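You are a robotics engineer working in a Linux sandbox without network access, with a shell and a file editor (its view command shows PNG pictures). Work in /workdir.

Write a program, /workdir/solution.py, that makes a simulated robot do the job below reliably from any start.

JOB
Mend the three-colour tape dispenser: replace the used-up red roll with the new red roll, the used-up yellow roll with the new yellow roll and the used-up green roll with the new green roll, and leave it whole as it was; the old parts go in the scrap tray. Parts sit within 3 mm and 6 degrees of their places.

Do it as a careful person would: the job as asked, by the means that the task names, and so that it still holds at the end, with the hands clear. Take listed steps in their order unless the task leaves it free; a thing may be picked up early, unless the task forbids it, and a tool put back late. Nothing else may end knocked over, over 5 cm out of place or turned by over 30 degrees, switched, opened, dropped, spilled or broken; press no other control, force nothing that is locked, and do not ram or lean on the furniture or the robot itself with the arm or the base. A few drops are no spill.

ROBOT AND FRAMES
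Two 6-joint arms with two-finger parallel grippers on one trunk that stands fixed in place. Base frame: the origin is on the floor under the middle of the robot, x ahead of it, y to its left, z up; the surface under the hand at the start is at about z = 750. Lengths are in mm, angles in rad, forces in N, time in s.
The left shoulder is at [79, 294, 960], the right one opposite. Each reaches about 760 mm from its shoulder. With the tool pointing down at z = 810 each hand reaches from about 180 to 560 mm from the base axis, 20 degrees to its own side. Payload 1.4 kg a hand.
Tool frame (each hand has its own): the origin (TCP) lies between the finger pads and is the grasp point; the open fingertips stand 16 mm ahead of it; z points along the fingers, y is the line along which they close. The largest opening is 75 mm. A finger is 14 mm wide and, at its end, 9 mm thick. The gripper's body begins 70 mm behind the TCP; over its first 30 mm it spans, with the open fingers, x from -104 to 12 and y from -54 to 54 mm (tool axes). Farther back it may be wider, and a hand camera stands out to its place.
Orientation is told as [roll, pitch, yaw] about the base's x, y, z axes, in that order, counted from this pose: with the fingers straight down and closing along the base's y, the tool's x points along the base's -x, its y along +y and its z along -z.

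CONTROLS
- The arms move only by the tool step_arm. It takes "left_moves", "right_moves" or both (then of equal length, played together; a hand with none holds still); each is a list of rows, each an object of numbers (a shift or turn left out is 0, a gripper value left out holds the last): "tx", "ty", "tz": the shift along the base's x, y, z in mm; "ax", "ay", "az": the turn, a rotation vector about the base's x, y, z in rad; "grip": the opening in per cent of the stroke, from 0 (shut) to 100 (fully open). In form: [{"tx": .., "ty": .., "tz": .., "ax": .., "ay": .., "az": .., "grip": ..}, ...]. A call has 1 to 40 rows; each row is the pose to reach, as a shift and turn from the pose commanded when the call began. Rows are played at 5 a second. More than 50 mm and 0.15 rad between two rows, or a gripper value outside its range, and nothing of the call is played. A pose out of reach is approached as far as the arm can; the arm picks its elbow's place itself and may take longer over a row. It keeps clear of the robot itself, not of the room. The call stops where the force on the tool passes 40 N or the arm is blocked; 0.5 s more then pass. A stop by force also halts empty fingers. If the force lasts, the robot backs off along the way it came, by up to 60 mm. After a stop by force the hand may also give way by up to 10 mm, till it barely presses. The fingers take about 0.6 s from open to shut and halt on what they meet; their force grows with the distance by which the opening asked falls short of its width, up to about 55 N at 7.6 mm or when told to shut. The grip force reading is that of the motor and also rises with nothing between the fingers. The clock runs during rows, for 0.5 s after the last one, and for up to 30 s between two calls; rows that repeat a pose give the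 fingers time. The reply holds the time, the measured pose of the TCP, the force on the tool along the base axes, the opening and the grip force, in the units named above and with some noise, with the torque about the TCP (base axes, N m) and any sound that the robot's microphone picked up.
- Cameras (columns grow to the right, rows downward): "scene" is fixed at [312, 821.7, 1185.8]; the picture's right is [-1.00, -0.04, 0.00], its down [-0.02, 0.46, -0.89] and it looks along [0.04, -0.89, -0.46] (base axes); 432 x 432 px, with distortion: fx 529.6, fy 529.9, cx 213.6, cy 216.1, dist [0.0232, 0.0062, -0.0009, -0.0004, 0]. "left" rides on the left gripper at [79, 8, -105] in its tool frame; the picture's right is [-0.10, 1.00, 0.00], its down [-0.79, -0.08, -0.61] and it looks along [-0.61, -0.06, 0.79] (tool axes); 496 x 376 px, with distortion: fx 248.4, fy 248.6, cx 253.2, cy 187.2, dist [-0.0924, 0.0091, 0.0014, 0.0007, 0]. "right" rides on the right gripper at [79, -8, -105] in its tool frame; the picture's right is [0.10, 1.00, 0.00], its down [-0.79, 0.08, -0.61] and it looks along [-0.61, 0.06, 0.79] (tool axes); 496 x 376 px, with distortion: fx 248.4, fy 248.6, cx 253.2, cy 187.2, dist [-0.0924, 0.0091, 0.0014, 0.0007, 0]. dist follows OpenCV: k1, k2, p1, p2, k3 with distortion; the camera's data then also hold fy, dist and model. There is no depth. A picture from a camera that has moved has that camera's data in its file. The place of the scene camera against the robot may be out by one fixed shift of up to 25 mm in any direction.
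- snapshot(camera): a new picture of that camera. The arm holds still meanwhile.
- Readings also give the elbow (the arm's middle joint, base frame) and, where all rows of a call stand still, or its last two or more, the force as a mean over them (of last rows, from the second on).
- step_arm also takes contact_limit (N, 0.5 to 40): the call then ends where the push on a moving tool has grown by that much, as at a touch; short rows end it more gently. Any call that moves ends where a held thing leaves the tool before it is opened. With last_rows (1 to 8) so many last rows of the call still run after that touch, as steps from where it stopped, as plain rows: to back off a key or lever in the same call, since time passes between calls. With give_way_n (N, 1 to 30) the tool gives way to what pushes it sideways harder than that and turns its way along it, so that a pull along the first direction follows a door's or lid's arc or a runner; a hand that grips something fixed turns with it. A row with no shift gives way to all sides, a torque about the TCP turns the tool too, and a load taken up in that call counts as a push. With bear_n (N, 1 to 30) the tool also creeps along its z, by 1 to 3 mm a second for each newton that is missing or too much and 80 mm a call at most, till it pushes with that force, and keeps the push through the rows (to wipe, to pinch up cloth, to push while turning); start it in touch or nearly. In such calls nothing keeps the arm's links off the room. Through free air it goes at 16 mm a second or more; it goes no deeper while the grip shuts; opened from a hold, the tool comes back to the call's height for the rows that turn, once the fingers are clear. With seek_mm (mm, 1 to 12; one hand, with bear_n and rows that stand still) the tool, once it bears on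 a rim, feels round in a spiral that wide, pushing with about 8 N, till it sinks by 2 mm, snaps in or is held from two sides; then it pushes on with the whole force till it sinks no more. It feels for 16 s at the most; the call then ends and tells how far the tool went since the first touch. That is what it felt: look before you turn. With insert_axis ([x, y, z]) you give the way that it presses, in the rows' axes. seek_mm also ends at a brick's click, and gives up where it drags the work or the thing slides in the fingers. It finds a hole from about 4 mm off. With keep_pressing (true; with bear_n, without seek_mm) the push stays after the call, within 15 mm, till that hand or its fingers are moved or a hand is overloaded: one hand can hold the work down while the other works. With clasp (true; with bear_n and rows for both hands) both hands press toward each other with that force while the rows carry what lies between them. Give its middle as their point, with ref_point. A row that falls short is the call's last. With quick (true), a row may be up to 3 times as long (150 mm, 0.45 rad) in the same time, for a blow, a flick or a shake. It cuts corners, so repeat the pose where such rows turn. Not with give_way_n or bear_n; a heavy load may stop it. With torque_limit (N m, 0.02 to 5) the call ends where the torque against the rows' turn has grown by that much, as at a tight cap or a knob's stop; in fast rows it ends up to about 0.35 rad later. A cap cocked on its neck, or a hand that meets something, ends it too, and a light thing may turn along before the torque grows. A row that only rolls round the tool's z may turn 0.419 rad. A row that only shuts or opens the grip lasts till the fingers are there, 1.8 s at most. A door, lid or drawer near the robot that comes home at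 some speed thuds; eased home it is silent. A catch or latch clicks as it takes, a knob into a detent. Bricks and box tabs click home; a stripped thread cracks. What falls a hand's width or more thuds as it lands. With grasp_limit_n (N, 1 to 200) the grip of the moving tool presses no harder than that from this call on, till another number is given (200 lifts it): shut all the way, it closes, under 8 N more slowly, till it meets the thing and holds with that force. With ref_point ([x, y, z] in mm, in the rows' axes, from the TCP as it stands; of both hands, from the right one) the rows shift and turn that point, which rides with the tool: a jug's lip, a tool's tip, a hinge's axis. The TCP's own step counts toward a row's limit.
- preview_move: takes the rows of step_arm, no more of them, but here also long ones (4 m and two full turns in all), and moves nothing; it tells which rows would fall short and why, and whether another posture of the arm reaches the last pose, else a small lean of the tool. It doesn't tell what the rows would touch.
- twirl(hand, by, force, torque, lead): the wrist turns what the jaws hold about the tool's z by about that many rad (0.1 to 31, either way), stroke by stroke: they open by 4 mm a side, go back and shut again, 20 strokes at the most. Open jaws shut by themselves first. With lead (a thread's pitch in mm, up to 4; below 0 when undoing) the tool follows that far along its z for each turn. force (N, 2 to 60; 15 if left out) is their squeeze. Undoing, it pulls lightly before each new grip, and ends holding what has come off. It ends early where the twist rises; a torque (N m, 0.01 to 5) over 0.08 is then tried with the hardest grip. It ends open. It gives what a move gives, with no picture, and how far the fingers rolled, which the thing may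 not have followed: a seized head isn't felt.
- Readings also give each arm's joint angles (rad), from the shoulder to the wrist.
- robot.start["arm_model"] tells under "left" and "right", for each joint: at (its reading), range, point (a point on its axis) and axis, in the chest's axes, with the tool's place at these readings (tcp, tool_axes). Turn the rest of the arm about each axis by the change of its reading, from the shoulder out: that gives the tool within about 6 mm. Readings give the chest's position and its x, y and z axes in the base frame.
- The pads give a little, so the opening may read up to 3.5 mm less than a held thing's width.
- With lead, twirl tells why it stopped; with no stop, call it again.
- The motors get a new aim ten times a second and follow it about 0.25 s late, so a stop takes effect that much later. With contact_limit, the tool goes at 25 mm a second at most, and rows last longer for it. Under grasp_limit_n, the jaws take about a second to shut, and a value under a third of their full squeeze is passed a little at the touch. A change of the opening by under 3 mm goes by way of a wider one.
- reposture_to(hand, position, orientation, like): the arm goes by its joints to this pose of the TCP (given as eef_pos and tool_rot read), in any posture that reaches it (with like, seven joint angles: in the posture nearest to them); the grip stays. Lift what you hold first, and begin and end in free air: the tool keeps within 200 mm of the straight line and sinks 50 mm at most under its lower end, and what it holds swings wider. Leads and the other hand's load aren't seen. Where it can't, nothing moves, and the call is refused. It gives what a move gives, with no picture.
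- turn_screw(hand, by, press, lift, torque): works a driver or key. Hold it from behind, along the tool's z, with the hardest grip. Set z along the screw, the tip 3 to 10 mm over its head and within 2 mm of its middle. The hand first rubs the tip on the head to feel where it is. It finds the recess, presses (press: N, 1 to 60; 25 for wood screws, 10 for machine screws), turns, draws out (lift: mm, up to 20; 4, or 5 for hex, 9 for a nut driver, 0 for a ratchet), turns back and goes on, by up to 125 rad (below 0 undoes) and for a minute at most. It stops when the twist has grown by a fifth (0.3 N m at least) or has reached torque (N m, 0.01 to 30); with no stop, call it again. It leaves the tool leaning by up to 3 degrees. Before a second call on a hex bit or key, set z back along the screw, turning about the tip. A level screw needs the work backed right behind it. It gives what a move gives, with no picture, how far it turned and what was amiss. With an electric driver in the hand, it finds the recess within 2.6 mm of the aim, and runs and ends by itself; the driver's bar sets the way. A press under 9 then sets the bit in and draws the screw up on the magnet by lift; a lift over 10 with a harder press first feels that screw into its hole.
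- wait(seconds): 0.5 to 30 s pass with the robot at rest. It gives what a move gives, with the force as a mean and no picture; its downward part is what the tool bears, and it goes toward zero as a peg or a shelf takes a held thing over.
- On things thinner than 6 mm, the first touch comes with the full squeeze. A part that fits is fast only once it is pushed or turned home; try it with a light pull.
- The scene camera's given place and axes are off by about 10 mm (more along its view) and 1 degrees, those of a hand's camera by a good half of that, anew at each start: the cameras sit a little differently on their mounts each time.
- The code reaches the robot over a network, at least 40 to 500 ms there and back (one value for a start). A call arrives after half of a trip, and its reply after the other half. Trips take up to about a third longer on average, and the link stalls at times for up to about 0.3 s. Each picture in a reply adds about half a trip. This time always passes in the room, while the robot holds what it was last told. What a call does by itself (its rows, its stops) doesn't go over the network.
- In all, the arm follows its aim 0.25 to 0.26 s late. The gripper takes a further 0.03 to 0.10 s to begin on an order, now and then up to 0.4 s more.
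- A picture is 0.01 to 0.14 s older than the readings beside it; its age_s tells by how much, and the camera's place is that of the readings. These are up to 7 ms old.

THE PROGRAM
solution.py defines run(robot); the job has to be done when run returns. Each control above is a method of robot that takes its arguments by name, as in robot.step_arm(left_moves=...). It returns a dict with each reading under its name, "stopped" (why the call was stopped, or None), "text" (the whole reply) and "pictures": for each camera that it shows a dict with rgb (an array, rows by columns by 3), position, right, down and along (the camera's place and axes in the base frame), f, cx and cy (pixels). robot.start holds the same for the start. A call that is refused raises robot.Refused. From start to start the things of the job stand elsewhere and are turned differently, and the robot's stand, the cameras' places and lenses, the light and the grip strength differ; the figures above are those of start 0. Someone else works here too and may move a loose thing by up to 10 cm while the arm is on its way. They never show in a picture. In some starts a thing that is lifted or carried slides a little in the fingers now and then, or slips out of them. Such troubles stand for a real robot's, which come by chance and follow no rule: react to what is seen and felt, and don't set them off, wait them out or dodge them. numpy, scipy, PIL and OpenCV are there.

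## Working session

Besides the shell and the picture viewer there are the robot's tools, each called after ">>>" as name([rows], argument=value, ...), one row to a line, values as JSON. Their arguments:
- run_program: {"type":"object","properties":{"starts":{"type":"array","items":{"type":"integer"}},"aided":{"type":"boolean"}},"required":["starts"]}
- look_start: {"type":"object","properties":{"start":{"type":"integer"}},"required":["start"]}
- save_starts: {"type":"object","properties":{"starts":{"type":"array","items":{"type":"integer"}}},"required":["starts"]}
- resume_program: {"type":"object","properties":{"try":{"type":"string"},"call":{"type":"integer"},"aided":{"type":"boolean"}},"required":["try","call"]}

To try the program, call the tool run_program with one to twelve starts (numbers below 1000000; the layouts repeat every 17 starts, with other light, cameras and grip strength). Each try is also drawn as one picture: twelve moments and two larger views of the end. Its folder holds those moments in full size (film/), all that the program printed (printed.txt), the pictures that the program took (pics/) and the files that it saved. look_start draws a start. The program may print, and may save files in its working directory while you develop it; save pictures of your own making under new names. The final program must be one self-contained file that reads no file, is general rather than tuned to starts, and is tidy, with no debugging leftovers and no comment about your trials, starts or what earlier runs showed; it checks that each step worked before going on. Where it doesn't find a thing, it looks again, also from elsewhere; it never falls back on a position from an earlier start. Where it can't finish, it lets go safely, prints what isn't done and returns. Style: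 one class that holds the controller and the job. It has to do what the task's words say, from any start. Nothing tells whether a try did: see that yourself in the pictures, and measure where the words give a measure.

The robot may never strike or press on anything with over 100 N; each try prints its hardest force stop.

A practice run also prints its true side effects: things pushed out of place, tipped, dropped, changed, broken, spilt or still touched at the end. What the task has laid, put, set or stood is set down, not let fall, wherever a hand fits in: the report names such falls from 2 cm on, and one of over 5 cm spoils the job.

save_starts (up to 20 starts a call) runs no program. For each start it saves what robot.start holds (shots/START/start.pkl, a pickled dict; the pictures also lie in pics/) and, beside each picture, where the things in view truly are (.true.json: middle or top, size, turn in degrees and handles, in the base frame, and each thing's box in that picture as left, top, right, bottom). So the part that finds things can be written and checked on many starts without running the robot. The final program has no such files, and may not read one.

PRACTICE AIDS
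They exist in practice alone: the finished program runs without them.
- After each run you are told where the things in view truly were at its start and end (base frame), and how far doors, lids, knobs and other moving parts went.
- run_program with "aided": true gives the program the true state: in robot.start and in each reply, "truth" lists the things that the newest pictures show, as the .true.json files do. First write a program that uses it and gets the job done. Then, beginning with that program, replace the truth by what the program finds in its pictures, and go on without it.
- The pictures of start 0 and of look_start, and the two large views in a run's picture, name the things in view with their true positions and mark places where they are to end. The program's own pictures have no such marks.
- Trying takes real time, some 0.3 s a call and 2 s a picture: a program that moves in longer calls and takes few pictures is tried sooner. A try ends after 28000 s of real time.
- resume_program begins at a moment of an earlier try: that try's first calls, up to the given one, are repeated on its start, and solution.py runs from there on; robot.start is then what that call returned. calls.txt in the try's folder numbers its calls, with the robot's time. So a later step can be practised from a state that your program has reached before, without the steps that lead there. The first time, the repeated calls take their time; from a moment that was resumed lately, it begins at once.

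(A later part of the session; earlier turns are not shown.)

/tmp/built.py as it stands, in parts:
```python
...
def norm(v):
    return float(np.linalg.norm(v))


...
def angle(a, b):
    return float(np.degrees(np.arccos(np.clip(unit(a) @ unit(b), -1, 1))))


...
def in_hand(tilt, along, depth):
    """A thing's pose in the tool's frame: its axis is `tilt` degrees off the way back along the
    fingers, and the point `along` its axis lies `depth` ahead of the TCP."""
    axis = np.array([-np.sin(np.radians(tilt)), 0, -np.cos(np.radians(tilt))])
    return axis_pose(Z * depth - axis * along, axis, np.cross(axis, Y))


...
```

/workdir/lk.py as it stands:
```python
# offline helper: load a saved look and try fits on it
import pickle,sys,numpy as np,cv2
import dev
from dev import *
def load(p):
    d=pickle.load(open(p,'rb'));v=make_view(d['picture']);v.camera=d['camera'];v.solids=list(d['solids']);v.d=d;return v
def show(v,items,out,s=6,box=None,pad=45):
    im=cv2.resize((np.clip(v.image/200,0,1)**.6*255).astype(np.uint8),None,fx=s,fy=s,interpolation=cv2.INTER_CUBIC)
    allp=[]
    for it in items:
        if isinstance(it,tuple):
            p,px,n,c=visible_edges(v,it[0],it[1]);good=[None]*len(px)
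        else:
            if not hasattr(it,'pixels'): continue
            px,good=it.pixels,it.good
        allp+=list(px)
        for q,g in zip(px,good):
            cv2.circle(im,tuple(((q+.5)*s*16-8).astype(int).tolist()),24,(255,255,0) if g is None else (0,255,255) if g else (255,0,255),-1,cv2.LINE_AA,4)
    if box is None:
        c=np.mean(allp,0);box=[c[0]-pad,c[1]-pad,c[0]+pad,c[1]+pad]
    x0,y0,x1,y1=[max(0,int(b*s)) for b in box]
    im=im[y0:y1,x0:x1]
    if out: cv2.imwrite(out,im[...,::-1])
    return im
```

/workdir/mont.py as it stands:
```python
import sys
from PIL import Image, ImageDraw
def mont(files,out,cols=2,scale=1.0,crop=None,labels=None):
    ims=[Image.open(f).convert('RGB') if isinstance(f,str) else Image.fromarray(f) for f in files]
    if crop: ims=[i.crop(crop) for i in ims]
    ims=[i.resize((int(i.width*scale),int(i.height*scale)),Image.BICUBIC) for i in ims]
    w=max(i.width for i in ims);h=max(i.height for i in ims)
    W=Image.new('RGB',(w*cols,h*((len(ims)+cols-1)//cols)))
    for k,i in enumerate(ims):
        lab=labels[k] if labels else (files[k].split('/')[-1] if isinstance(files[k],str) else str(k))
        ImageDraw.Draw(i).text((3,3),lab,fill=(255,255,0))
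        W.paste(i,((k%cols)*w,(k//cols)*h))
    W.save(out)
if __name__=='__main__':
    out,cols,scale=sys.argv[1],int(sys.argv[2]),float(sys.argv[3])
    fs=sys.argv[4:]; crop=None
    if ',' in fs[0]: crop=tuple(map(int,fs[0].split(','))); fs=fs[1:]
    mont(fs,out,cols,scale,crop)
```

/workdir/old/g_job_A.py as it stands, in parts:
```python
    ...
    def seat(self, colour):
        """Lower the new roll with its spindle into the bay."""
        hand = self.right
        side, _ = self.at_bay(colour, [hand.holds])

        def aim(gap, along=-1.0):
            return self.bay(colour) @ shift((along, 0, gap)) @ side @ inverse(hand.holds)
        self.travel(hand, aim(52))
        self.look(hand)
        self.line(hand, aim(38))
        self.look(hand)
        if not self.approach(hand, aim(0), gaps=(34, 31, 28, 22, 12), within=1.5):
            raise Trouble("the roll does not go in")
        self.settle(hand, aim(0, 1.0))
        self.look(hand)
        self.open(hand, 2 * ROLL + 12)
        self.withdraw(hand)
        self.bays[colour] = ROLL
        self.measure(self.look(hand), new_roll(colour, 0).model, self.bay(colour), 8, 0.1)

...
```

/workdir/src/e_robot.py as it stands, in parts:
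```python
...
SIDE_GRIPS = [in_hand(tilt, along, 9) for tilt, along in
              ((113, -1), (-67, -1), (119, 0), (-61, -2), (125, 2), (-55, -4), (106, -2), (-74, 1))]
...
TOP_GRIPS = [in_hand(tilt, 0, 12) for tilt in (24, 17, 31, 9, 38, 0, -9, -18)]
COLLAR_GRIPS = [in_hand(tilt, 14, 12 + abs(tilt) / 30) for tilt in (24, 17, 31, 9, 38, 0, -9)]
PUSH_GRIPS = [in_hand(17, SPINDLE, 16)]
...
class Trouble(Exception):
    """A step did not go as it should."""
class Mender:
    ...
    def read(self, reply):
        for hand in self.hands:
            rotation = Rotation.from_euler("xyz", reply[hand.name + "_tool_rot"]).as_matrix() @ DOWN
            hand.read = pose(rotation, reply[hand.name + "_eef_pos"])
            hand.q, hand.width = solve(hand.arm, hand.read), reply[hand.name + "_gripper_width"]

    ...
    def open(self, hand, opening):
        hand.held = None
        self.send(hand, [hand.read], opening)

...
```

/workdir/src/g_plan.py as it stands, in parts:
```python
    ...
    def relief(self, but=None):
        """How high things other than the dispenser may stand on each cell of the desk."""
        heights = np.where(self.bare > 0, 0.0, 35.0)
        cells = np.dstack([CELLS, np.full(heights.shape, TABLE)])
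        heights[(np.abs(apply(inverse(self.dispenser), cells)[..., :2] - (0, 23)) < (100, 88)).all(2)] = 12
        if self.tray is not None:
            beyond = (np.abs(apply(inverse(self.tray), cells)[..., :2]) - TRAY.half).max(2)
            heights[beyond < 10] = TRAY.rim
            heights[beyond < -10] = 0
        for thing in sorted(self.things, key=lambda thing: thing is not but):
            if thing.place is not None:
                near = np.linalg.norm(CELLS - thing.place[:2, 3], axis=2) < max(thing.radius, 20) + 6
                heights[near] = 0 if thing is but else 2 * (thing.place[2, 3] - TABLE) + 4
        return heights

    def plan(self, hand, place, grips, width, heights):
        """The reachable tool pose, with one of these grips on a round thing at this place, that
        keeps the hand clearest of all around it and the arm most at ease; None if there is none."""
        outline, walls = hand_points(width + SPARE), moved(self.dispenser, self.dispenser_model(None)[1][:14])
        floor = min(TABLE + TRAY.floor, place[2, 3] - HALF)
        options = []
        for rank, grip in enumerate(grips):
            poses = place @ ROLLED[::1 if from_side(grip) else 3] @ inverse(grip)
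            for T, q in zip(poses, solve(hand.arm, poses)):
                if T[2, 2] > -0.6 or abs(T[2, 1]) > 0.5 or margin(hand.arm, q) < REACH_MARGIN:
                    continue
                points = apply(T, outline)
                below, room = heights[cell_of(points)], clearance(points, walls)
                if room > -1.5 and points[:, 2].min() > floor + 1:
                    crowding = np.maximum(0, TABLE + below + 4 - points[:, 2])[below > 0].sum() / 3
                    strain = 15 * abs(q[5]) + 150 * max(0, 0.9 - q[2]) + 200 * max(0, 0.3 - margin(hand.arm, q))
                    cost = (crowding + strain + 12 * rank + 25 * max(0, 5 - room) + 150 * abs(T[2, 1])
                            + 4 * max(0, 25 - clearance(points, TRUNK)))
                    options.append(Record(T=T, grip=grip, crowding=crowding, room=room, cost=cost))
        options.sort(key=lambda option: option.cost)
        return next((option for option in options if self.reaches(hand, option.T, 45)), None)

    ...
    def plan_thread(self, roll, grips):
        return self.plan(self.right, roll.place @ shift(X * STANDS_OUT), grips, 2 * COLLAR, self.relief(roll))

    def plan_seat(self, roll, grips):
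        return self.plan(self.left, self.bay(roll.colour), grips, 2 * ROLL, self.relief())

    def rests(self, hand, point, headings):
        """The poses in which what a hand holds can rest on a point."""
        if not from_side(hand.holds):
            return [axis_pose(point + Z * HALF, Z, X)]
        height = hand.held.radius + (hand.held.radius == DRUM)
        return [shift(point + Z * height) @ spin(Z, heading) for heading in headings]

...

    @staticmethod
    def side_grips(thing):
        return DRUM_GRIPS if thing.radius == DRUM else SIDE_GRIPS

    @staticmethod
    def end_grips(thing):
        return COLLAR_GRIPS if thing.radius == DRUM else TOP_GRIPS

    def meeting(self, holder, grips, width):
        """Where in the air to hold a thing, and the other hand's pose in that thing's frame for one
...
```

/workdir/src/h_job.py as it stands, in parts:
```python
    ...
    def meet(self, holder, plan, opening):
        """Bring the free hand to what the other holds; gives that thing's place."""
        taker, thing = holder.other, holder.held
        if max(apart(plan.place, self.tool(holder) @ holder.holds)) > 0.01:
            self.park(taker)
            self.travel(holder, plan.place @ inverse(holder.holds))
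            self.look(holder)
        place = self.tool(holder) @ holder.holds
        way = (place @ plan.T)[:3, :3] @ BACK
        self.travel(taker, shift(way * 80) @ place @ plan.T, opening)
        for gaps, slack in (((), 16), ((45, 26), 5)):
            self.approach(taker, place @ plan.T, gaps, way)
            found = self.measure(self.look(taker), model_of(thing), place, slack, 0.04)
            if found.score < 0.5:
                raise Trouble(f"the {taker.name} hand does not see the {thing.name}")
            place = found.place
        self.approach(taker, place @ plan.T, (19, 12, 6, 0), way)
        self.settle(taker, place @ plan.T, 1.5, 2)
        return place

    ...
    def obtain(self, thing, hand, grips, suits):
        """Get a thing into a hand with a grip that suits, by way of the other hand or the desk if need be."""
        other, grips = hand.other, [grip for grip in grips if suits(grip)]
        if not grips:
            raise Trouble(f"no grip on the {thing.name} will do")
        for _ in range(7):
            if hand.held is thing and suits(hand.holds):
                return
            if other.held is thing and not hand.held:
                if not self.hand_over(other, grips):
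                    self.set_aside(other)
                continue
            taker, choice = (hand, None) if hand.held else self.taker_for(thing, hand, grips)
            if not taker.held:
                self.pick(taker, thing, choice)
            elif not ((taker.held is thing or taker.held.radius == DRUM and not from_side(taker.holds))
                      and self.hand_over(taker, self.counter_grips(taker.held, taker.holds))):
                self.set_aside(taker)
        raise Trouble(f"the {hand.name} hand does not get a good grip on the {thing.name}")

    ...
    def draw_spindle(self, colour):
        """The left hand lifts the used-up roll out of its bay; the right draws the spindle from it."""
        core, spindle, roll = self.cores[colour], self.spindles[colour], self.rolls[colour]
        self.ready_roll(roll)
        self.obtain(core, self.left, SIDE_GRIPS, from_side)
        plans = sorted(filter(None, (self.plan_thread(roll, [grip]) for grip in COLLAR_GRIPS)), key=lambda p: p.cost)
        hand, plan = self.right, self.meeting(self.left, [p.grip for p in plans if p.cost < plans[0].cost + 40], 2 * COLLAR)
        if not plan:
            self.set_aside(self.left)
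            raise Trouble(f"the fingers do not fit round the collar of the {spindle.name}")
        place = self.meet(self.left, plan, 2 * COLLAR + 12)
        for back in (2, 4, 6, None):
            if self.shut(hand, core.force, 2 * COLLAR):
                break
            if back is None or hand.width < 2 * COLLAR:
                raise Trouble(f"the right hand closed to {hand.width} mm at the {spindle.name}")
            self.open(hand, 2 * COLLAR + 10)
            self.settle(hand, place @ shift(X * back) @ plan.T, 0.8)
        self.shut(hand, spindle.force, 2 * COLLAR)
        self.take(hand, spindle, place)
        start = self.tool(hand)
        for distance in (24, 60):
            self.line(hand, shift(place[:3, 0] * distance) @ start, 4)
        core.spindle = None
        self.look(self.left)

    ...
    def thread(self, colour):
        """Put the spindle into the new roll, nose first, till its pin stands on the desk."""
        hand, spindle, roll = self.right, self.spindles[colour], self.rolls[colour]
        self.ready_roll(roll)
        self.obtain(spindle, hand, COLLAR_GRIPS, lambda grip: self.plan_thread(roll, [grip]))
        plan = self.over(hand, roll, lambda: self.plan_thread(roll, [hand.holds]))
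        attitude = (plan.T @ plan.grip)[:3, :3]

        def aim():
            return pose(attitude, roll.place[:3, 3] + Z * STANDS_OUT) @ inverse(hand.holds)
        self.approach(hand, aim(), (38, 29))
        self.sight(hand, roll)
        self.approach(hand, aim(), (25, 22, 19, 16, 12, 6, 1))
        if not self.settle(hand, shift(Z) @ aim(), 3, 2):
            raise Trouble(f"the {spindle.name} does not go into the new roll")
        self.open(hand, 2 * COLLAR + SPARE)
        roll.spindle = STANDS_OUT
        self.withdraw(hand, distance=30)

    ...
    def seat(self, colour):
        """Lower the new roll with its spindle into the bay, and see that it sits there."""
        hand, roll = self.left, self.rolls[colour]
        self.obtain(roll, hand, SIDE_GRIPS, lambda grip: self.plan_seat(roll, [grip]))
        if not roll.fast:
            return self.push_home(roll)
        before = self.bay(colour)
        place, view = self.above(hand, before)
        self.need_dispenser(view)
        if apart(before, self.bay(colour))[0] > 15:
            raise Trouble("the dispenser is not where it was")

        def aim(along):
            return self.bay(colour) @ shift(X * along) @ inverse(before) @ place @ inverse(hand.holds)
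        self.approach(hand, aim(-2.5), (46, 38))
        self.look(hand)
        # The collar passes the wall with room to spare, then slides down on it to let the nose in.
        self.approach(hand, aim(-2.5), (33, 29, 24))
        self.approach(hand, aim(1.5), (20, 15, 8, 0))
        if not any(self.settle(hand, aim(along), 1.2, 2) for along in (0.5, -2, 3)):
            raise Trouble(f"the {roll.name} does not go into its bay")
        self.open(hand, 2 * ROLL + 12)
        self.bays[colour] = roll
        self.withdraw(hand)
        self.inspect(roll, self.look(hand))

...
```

View /tmp/m.png

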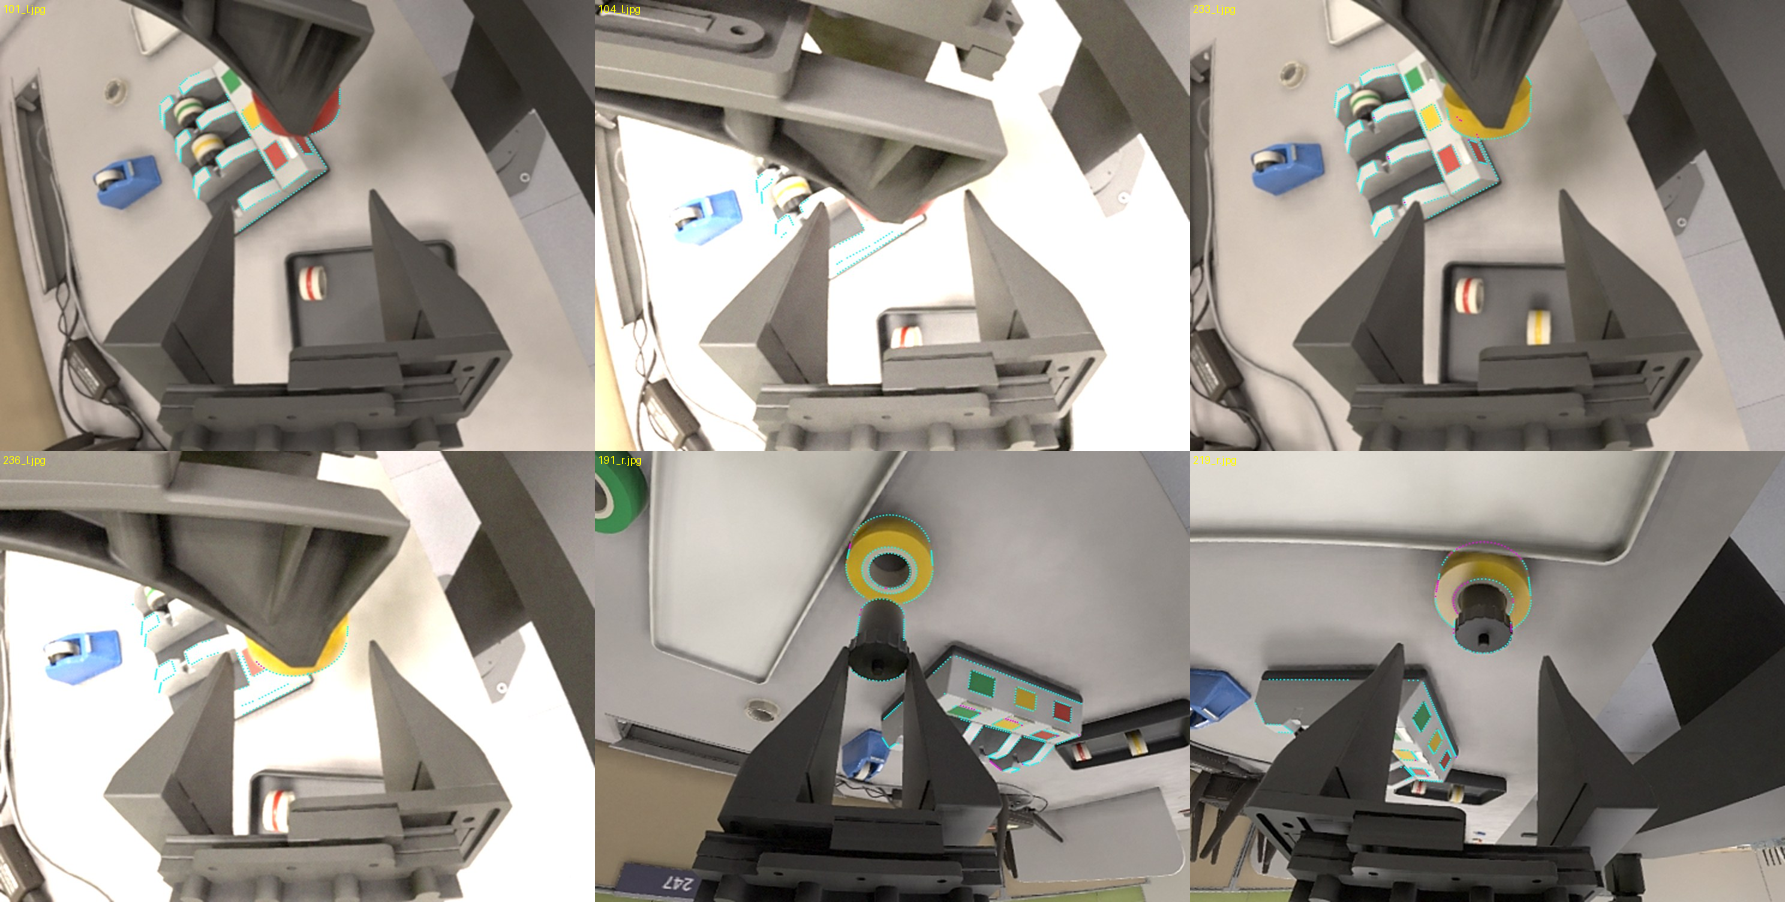

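```bash
cd /workdir; python3 - <<'E'
import cv2
b=cv2.imread('runs/022_start4/dbg/bare.png');print(b.shape)
cv2.imwrite('/tmp/bare.png',cv2.resize(b,None,fx=3,fy=3,interpolation=cv2.INTER_NEAREST))
E
python3 mont.py /tmp/m.png 2 0.8 runs/022_start4/dbg/{205_r,339_r}.jpg /tmp/bare.png runs/022_start4/dbg/087_r.jpg
```

```text
(170, 320, 3)
```

View /tmp/m.png

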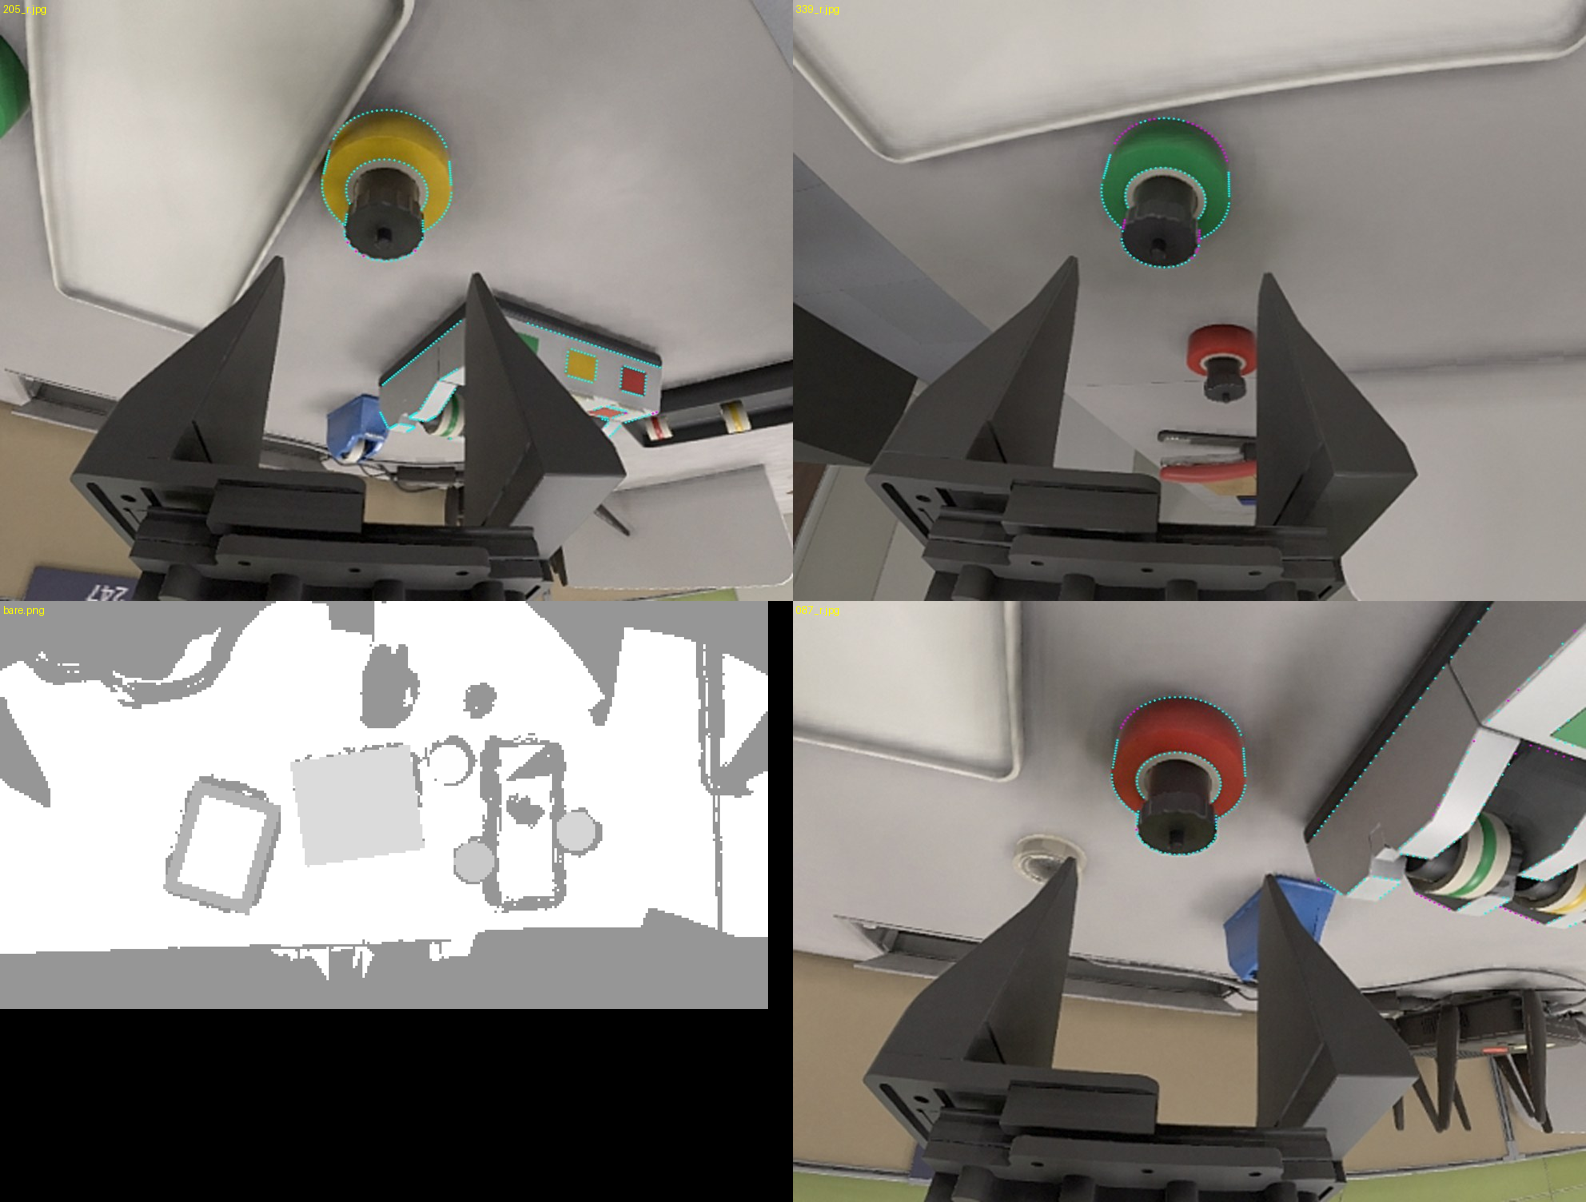

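```bash
cd /workdir; cat > /tmp/a.py <<'E'
import sys;sys.path.insert(0,'/workdir')
from lk import *
ims=[]
for n,c in ((73,'red'),(76,'red'),(191,'yellow'),(194,'yellow'),(325,'green'),(328,'green')):
    v=load(f'runs/022_start4/dbg/{n:03d}_r.pkl');d=v.d
    roll=[np.array(t['centre']) for t in d['truth'] if t['name']==c+' roll'][0]
    sp=min([t for t in d['truth'] if t['name']=='ribbed spindle'],key=lambda t:norm(np.array(t['centre'])-roll))
    S=d['camera']@d['fits'][0][0];R=d['camera']@d['fits'][-1][0]
    print(n,'true',np.array(sp['centre'])-roll,sp.get('tilt'),'meas',S[:3,3]-R[:3,3],angle(S[:3,0],Z))
    ims.append(show(v,[(spindle_model,d['fits'][0][0])],None,s=6,pad=50))
cv2.imwrite('/tmp/m.png',np.vstack([np.hstack([i[:590,:590] for i in ims[k::2]]) for k in (0,1)])[...,::-1])
E
python3 /tmp/a.py
```

```text
73 true [-2. -1. 55.] 176 meas [-2.6 -1.1 54.6] 5.547866006943972
numpy/_core/fromnumeric.py:3860: RuntimeWarning: Mean of empty slice.
  return _methods._mean(a, axis=axis, dtype=dtype,
numpy/_core/_methods.py:144: RuntimeWarning: invalid value encountered in scalar divide
  ret = ret.dtype.type(ret / rcount)
Traceback (most recent call last):
  File "/tmp/a.py", line 10, in <module>
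    ims.append(show(v,[(spindle_model,d['fits'][0][0])],None,s=6,pad=50))
               ~~~~^^^^^^^^^^^^^^^^^^^^^^^^^^^^^^^^^^^^^^^^^^^^^^^^^^^^^
  File "/workdir/lk.py", line 20, in show
    c=np.mean(allp,0);box=[c[0]-pad,c[1]-pad,c[0]+pad,c[1]+pad]
                           ~^^^
IndexError: invalid index to scalar variable.
```

View /tmp/m.png

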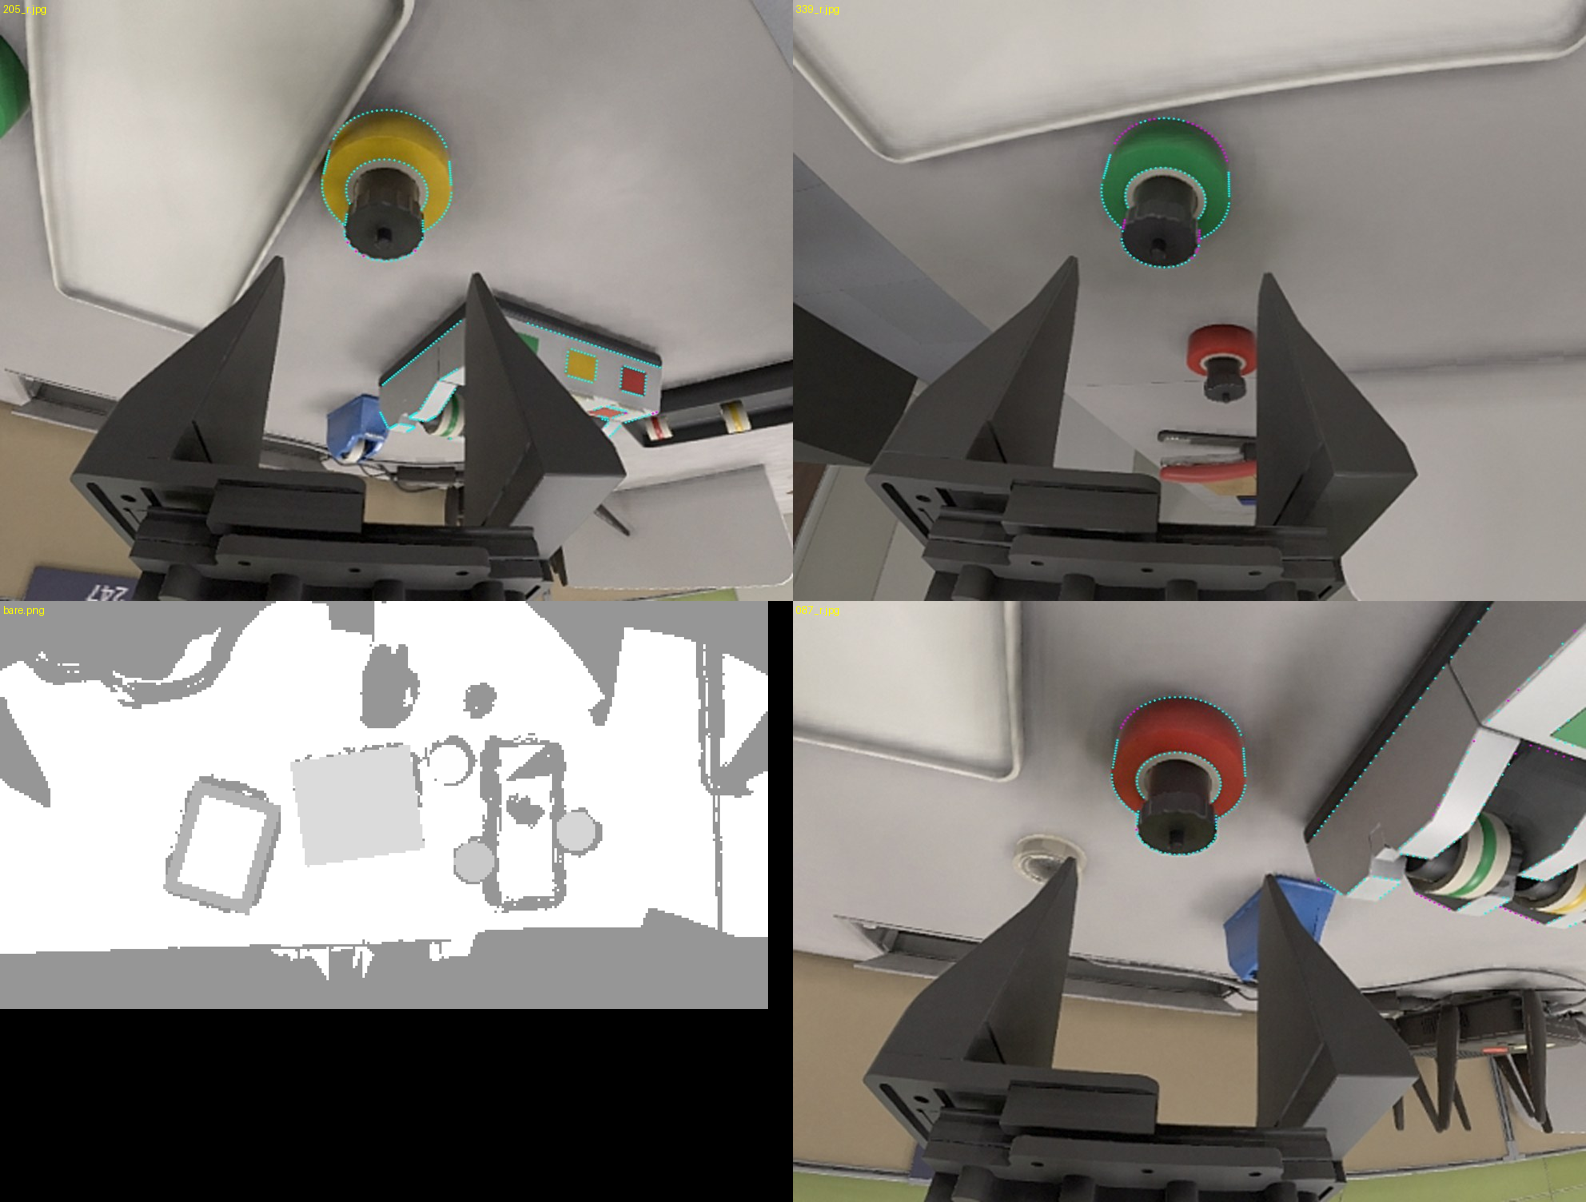

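```bash
cd /workdir; sed -i 's/    ims.append/    v.solids=v.solids[:3];ims.append/' /tmp/a.py; python3 /tmp/a.py
```

```text
73 true [-2. -1. 55.] 176 meas [-2.6 -1.1 54.6] 5.547866006943972
76 true [-1.  0. 45.] 179 meas [ 0.5  0.4 44.1] 1.1329181716482968
191 true [ 4.  0. 62.] 176 meas [ 4.7  0.4 60.3] 2.8554609087368035
194 true [ 0.  0. 48.] 179 meas [ 1.5  1.7 45. ] 0.349123050816033
325 true [ 9.  1. 64.] 177 meas [10.7  2.1 63.3] 3.4237707346309305
328 true [-3.  0. 45.] 179 meas [-1.1  0.4 43.1] 1.385813108669162
```

View /tmp/m.png

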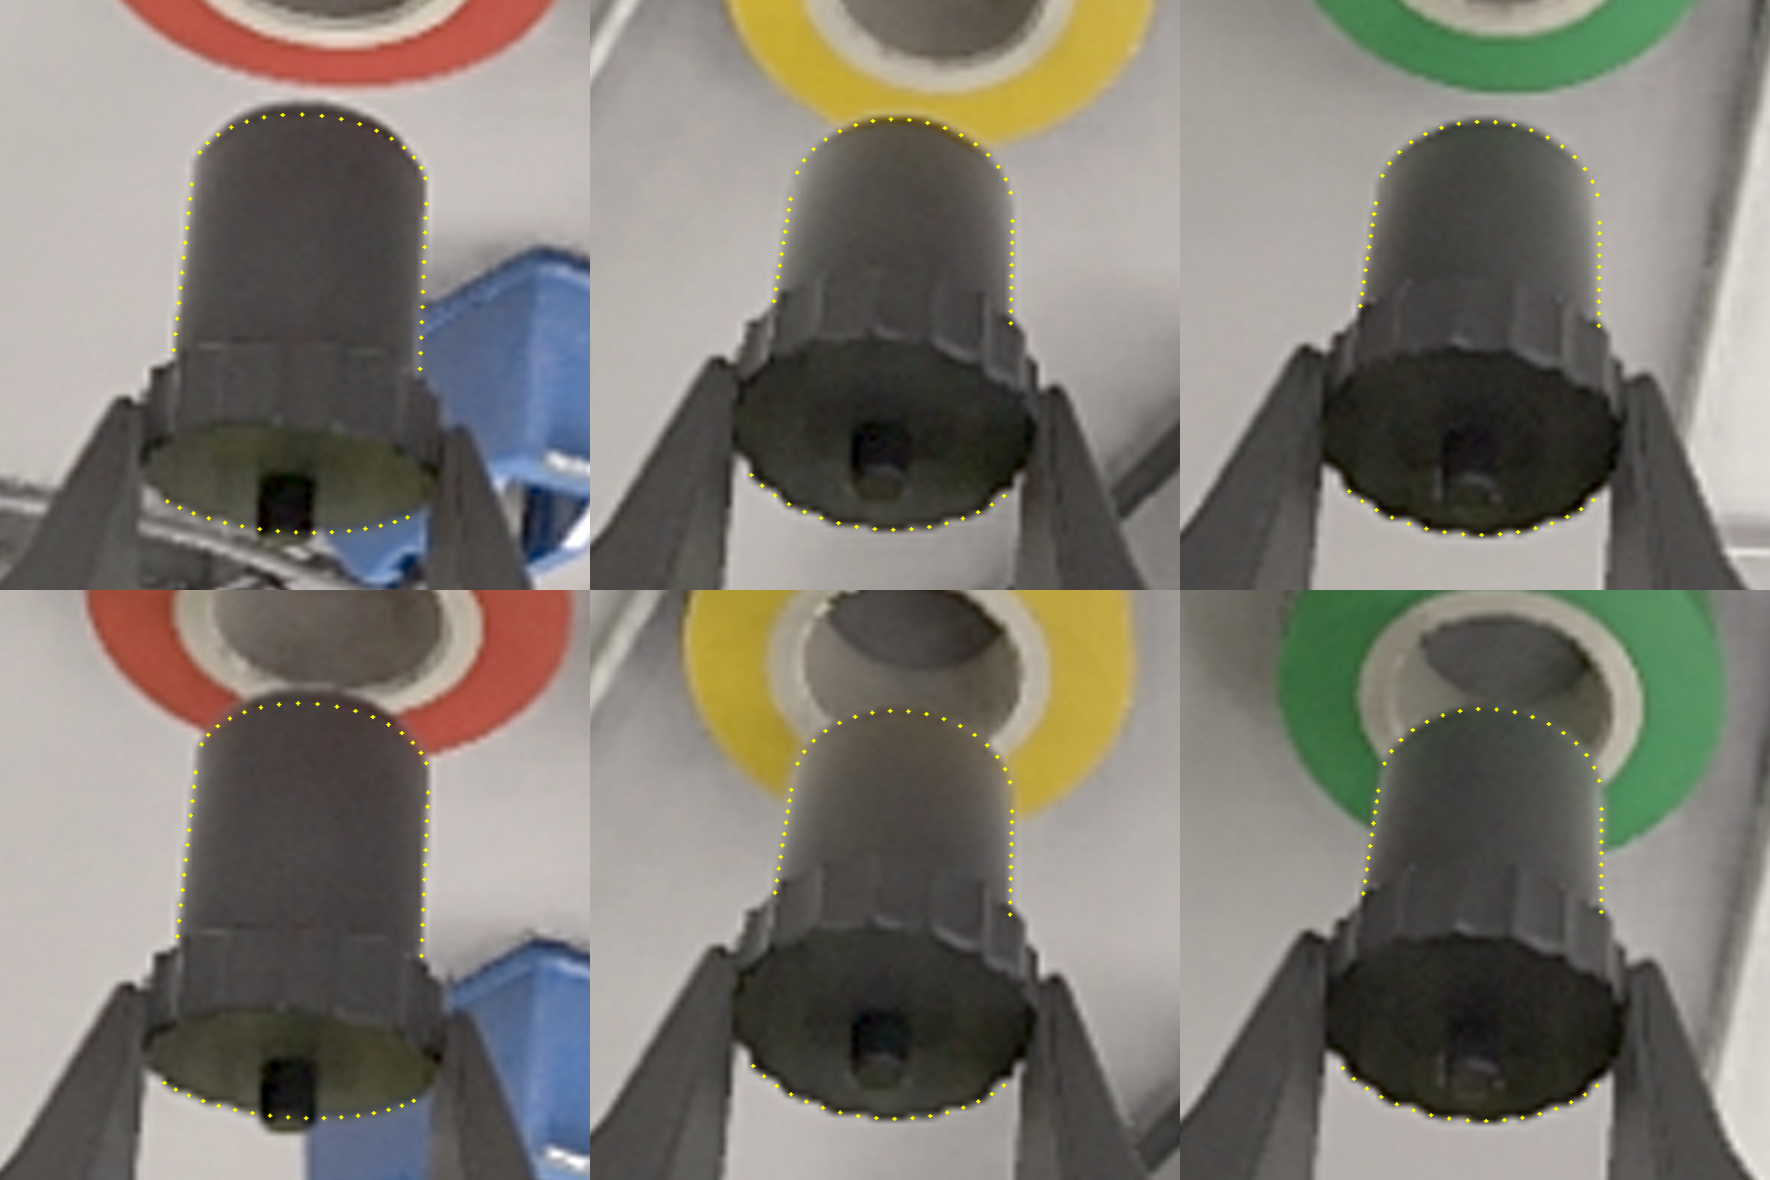

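```bash
cd /workdir; python3 - <<'E'
import re
def sub(p,a,b):
    s=open(p).read();assert a in s,(p,a);open(p,'w').write(s.replace(a,b,1))
sub('src/e_robot.py',"COLLAR_GRIPS = [in_hand(tilt, 14, 12 + abs(tilt) / 30) for tilt in (24, 17, 31, 9, 38, 0, -9)]",
"COLLAR_GRIPS = [in_hand(tilt, HALF, 16.7 + 0.135 * abs(tilt)) for tilt in (24, 17, 31, 9, 38, 0, -9)]")
sub('src/h_job.py','''            if found.score < 0.5:
                raise Trouble(f"the {taker.name} hand does not see the {thing.name}")
            place = found.place
''','''            if found.score > 0.5:
                place = found.place
            elif not gaps:
                raise Trouble(f"the {taker.name} hand does not see the {thing.name}")
''')
sub('src/h_job.py',"for back in (2, 4, 6, None):","for back in (1.5, 3, 5, None):")
sub('src/h_job.py','''        plans = sorted(filter(None, (self.plan_thread(roll, [grip]) for grip in COLLAR_GRIPS)), key=lambda p: p.cost)
        hand, plan = self.right, self.meeting(self.left, [p.grip for p in plans if p.cost < plans[0].cost + 40], 2 * COLLAR)
''','''        hand = self.right
        plan = self.meeting(self.left, self.good_grips(self.plan_thread, roll, COLLAR_GRIPS), 2 * COLLAR)
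''')
sub('src/h_job.py',"self.obtain(roll, hand, SIDE_GRIPS, lambda grip: self.plan_seat(roll, [grip]))","self.obtain(roll, hand, self.good_grips(self.plan_seat, roll, SIDE_GRIPS),\n                    lambda grip: self.plan_seat(roll, [grip]))")
sub('src/h_job.py',"self.obtain(spindle, hand, COLLAR_GRIPS, lambda grip: self.plan_thread(roll, [grip]))","self.obtain(spindle, hand, self.good_grips(self.plan_thread, roll, COLLAR_GRIPS),\n                    lambda grip: self.plan_thread(roll, [grip]))")
sub('src/h_job.py',"        other, grips = hand.other, [grip for grip in grips if suits(grip)]\n","        other = hand.other\n")
sub('src/g_plan.py','''    def rests(self''','''    @staticmethod
    def good_grips(planner, roll, grips):
        """The grips with which a later step is about as easy as it can be, the best first."""
        plans = [plan for plan in (planner(roll, [grip]) for grip in grips) if plan]
        costs = [plan.cost + 2 * rank for rank, plan in enumerate(plans)]
        return [plans[k].grip for k in np.argsort(costs) if costs[k] < min(costs) + 40]

    def rests(self''')
sub('src/g_plan.py',"< max(thing.radius, 20) + 6","< max(thing.radius, 20) + (11 if thing is but else 6)")
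sub('src/g_plan.py',"        options = []\n        for rank, grip in enumerate(grips):\n            poses","        heights, options = np.maximum(heights, 1.5 * cv2.GaussianBlur(heights, (0, 0), 3)), []\n        for rank, grip in enumerate(grips):\n            poses")
sub('src/g_plan.py',"[below > 0].sum() / 3","[below > 1].sum() / 3")
E
ls runs/017_start{4,8,13}/dbg | tr '\n' ' ' | cut -c1-3000; cat x_drop.py
```

```text
runs/017_start13/dbg: 000_l.jpg 000_l.pkl 000_r.jpg 000_r.pkl 004_r.jpg 004_r.pkl 007_r.jpg 007_r.pkl 009_r.jpg 009_r.pkl 011_r.jpg 011_r.pkl 013_r.jpg 013_r.pkl 015_l.jpg 015_l.pkl 017_l.jpg 017_l.pkl 020_l.jpg 020_l.pkl 023_l.jpg 023_l.pkl 025_l.jpg 025_l.pkl 027_r.jpg 027_r.pkl 035_r.jpg 035_r.pkl 041_r.jpg 041_r.pkl 047_r.jpg 047_r.pkl 049_r.jpg 049_r.pkl 051_l.jpg 051_l.pkl 053_l.jpg 053_l.pkl 064_l.jpg 064_l.pkl 066_l.jpg 066_l.pkl 075_l.jpg 075_l.pkl 078_r.jpg 078_r.pkl 084_r.jpg 084_r.pkl 086_r.jpg 086_r.pkl 088_l.jpg 088_l.pkl 090_l.jpg 090_l.pkl 101_l.jpg 101_l.pkl 103_l.jpg 103_l.pkl 106_r.jpg 106_r.pkl 112_r.jpg 112_r.pkl 121_l.jpg 121_l.pkl 123_l.jpg 123_l.pkl 125_l.jpg 125_l.pkl bare.png  runs/017_start4/dbg: 000_l.jpg 000_l.pkl 000_r.jpg 000_r.pkl 003_r.jpg 003_r.pkl 006_r.jpg 006_r.pkl 009_r.jpg 009_r.pkl 012_r.jpg 012_r.pkl 014_r.jpg 014_r.pkl 016_l.jpg 016_l.pkl 018_l.jpg 018_l.pkl 020_l.jpg 020_l.pkl 022_l.jpg 022_l.pkl 024_l.jpg 024_l.pkl 026_r.jpg 026_r.pkl 036_r.jpg 036_r.pkl 043_r.jpg 043_r.pkl 051_r.jpg 051_r.pkl 053_r.jpg 053_r.pkl 055_l.jpg 055_l.pkl 057_l.jpg 057_l.pkl 067_l.jpg 067_l.pkl 069_l.jpg 069_l.pkl 075_l.jpg 075_l.pkl 081_l.jpg 081_l.pkl 083_l.jpg 083_l.pkl 085_l.jpg 085_l.pkl 094_l.jpg 094_l.pkl 100_l.jpg 100_l.pkl 108_r.jpg 108_r.pkl 110_r.jpg 110_r.pkl 112_r.jpg 112_r.pkl 114_r.jpg 114_r.pkl 118_r.jpg 118_r.pkl 127_r.jpg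 127_r.pkl 129_r.jpg 129_r.pkl 131_l.jpg 131_l.pkl 133_l.jpg 133_l.pkl 144_l.jpg 144_l.pkl 146_l.jpg 146_l.pkl 152_l.jpg 152_l.pkl 158_l.jpg 158_l.pkl 166_r.jpg 166_r.pkl 168_r.jpg 168_r.pkl 170_r.jpg 170_r.pkl 172_r.jpg 172_r.pkl 175_r.jpg 175_r.pkl 181_r.jpg 181_r.pkl 190_l.jpg 190_l.pkl 192_l.jpg 192_l.pkl 194_l.jpg 194_l.pkl bare.png  runs/017_start8/dbg: 000_l.jpg 000_l.pkl 000_r.jpg 000_r.pkl 003_r.jpg 003_r.pkl 006_r.jpg 006_r.pkl 008_r.jpg 008_r.pkl 011_r.jpg 011_r.pkl 013_r.jpg 013_r.pkl 016_l.jpg 016_l.pkl 019_l.jpg 019_l.pkl 021_l.jpg 021_l.pkl 024_l.jpg 024_l.pkl 027_l.jpg 027_l.pkl 029_r.jpg 029_r.pkl 036_r.jpg 036_r.pkl 044_r.jpg 044_r.pkl 050_r.jpg 050_r.pkl 052_r.jpg 052_r.pkl 054_l.jpg 054_l.pkl 056_l.jpg 056_l.pkl 067_l.jpg 067_l.pkl 069_l.jpg 069_l.pkl 075_l.jpg 075_l.pkl 082_l.jpg 082_l.pkl 085_r.jpg 085_r.pkl 094_r.jpg 094_r.pkl 096_r.jpg 096_r.pkl 098_l.jpg 098_l.pkl 100_l.jpg 100_l.pkl 111_l.jpg 111_l.pkl 113_l.jpg 113_l.pkl 119_l.jpg 119_l.pkl 125_l.jpg 125_l.pkl 132_r.jpg 132_r.pkl 141_r.jpg 141_r.pkl 143_r.jpg 143_r.pkl 145_l.jpg 145_l.pkl 147_l.jpg 147_l.pkl 158_l.jpg 158_l.pkl 166_r.jpg 166_r.pkl 168_r.jpg 168_r.pkl 170_r.jpg 170_r.pkl bare.png 
from dev import *
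def run(robot):
    os.makedirs('dbg',exist_ok=True);G.log=open('log.txt','w')
    m=Dev(Spy(robot));G.m=m;L,R=m.left,m.right
    kind='ABC'[int(os.getcwd().split('start')[-1])%3] if 'start' in os.getcwd() else 'ABC'[int(robot.start['left_eef_pos'][0]*10)%3]
    def drop(h,name):
        at=m.tool(h)[:3,3];m.open(h,75);m.robot.wait(seconds=3)
        m.robot.snapshot(camera='scene');m.robot.snapshot(camera=h.name)
        t=G.truth.get(name) if name!='spindle' else None
        sp=[(s['centre'],s['tilt']) for s in G.spindles if s['centre'][2]!=795]
        say('DROP',name,at,'->',t and (t['centre'],t['tilt']),sp)
        target=np.r_[(np.array(t['centre']) if t else at)[:2],765]
        m.park(h.other)
        try:
            if not list(m.viewpoints(h,target,(200,))): m.park(h);h=h.other
            vs=list(m.viewpoints(h,target,(200,290)))
            for T in vs[::max(1,len(vs)//3)][:4]:
                m.travel(h,T);v=m.look(h);v.step='drop '+name;save(m,v)
                say('VIEW',G.n,[(s['name'][:9],s['centre'],s['tilt']) for s in v.truth if s['name']==name or ('ribbed' in s['name'] and s['centre'][2]!=795)])
        except Trouble as e: say(e)
        m.park(h)
    def upto(c,n):
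        steps=[lambda:m.take_out(c),lambda:m.hand_over(R,in_hand(17,0,15)),lambda:m.scrap_core(c),lambda:m.draw_spindle(c),lambda:m.thread(c),lambda:m.lift_roll(c),lambda:m.hand_over(L,SIDE_GRIPS[0])]
        if n>4: m.stage(c)
        for s in steps[:n]: s()
    def aside(h,d): m.line(h,shift(d)@m.tool(h))
    def A1(c): upto(c,1);m.travel(R,HANDOVER@inverse(R.holds));drop(R,f'used-up {c} roll')
    def A2(c): upto(c,4);aside(L,(0,-25,0));drop(L,'spindle')
    def A3(c): upto(c,7);side,_=m.at_bay(c,[R.holds]);m.travel(R,m.bay(c)@shift((8,10,70))@side@inverse(R.holds));drop(R,f'{c} roll')
    def B1(c): upto(c,1);aside(R,(5,5,10));drop(R,f'used-up {c} roll')
    def B2(c): upto(c,4);aside(L,(10,-130,60));drop(L,'spindle')
    def B3(c): upto(c,6);m.travel(L,HANDOVER@spin(X,-97)@inverse(L.holds));drop(L,f'{c} roll')
    def C1(c): upto(c,2);aside(L,(30,110,0));drop(L,f'used-up {c} roll')
    def C2(c): upto(c,4);drop(L,'spindle')
    def C3(c): upto(c,7);drop(R,f'{c} roll')
    try:
        m.survey()
        for f,c in zip({'A':(A3,A2,A1),'B':(B3,B2,B1),'C':(C3,C2,C1)}[kind],COLOURS):
            try: say('CASE',f.__name__);f(c)
            except Trouble as e:
                say('NATURAL',e)
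                for h in m.hands:
                    if 'left the' in str(e) and h.held: drop(h,f'{c} roll' if 'new' in h.held.name else 'spindle' if 'spindle' in h.held.name else f'used-up {c} roll')
                    h.held=None
    except Exception: say(traceback.format_exc()[-900:])
    flush();pickle.dump(G.calls,open('calls.pkl','wb'))
```

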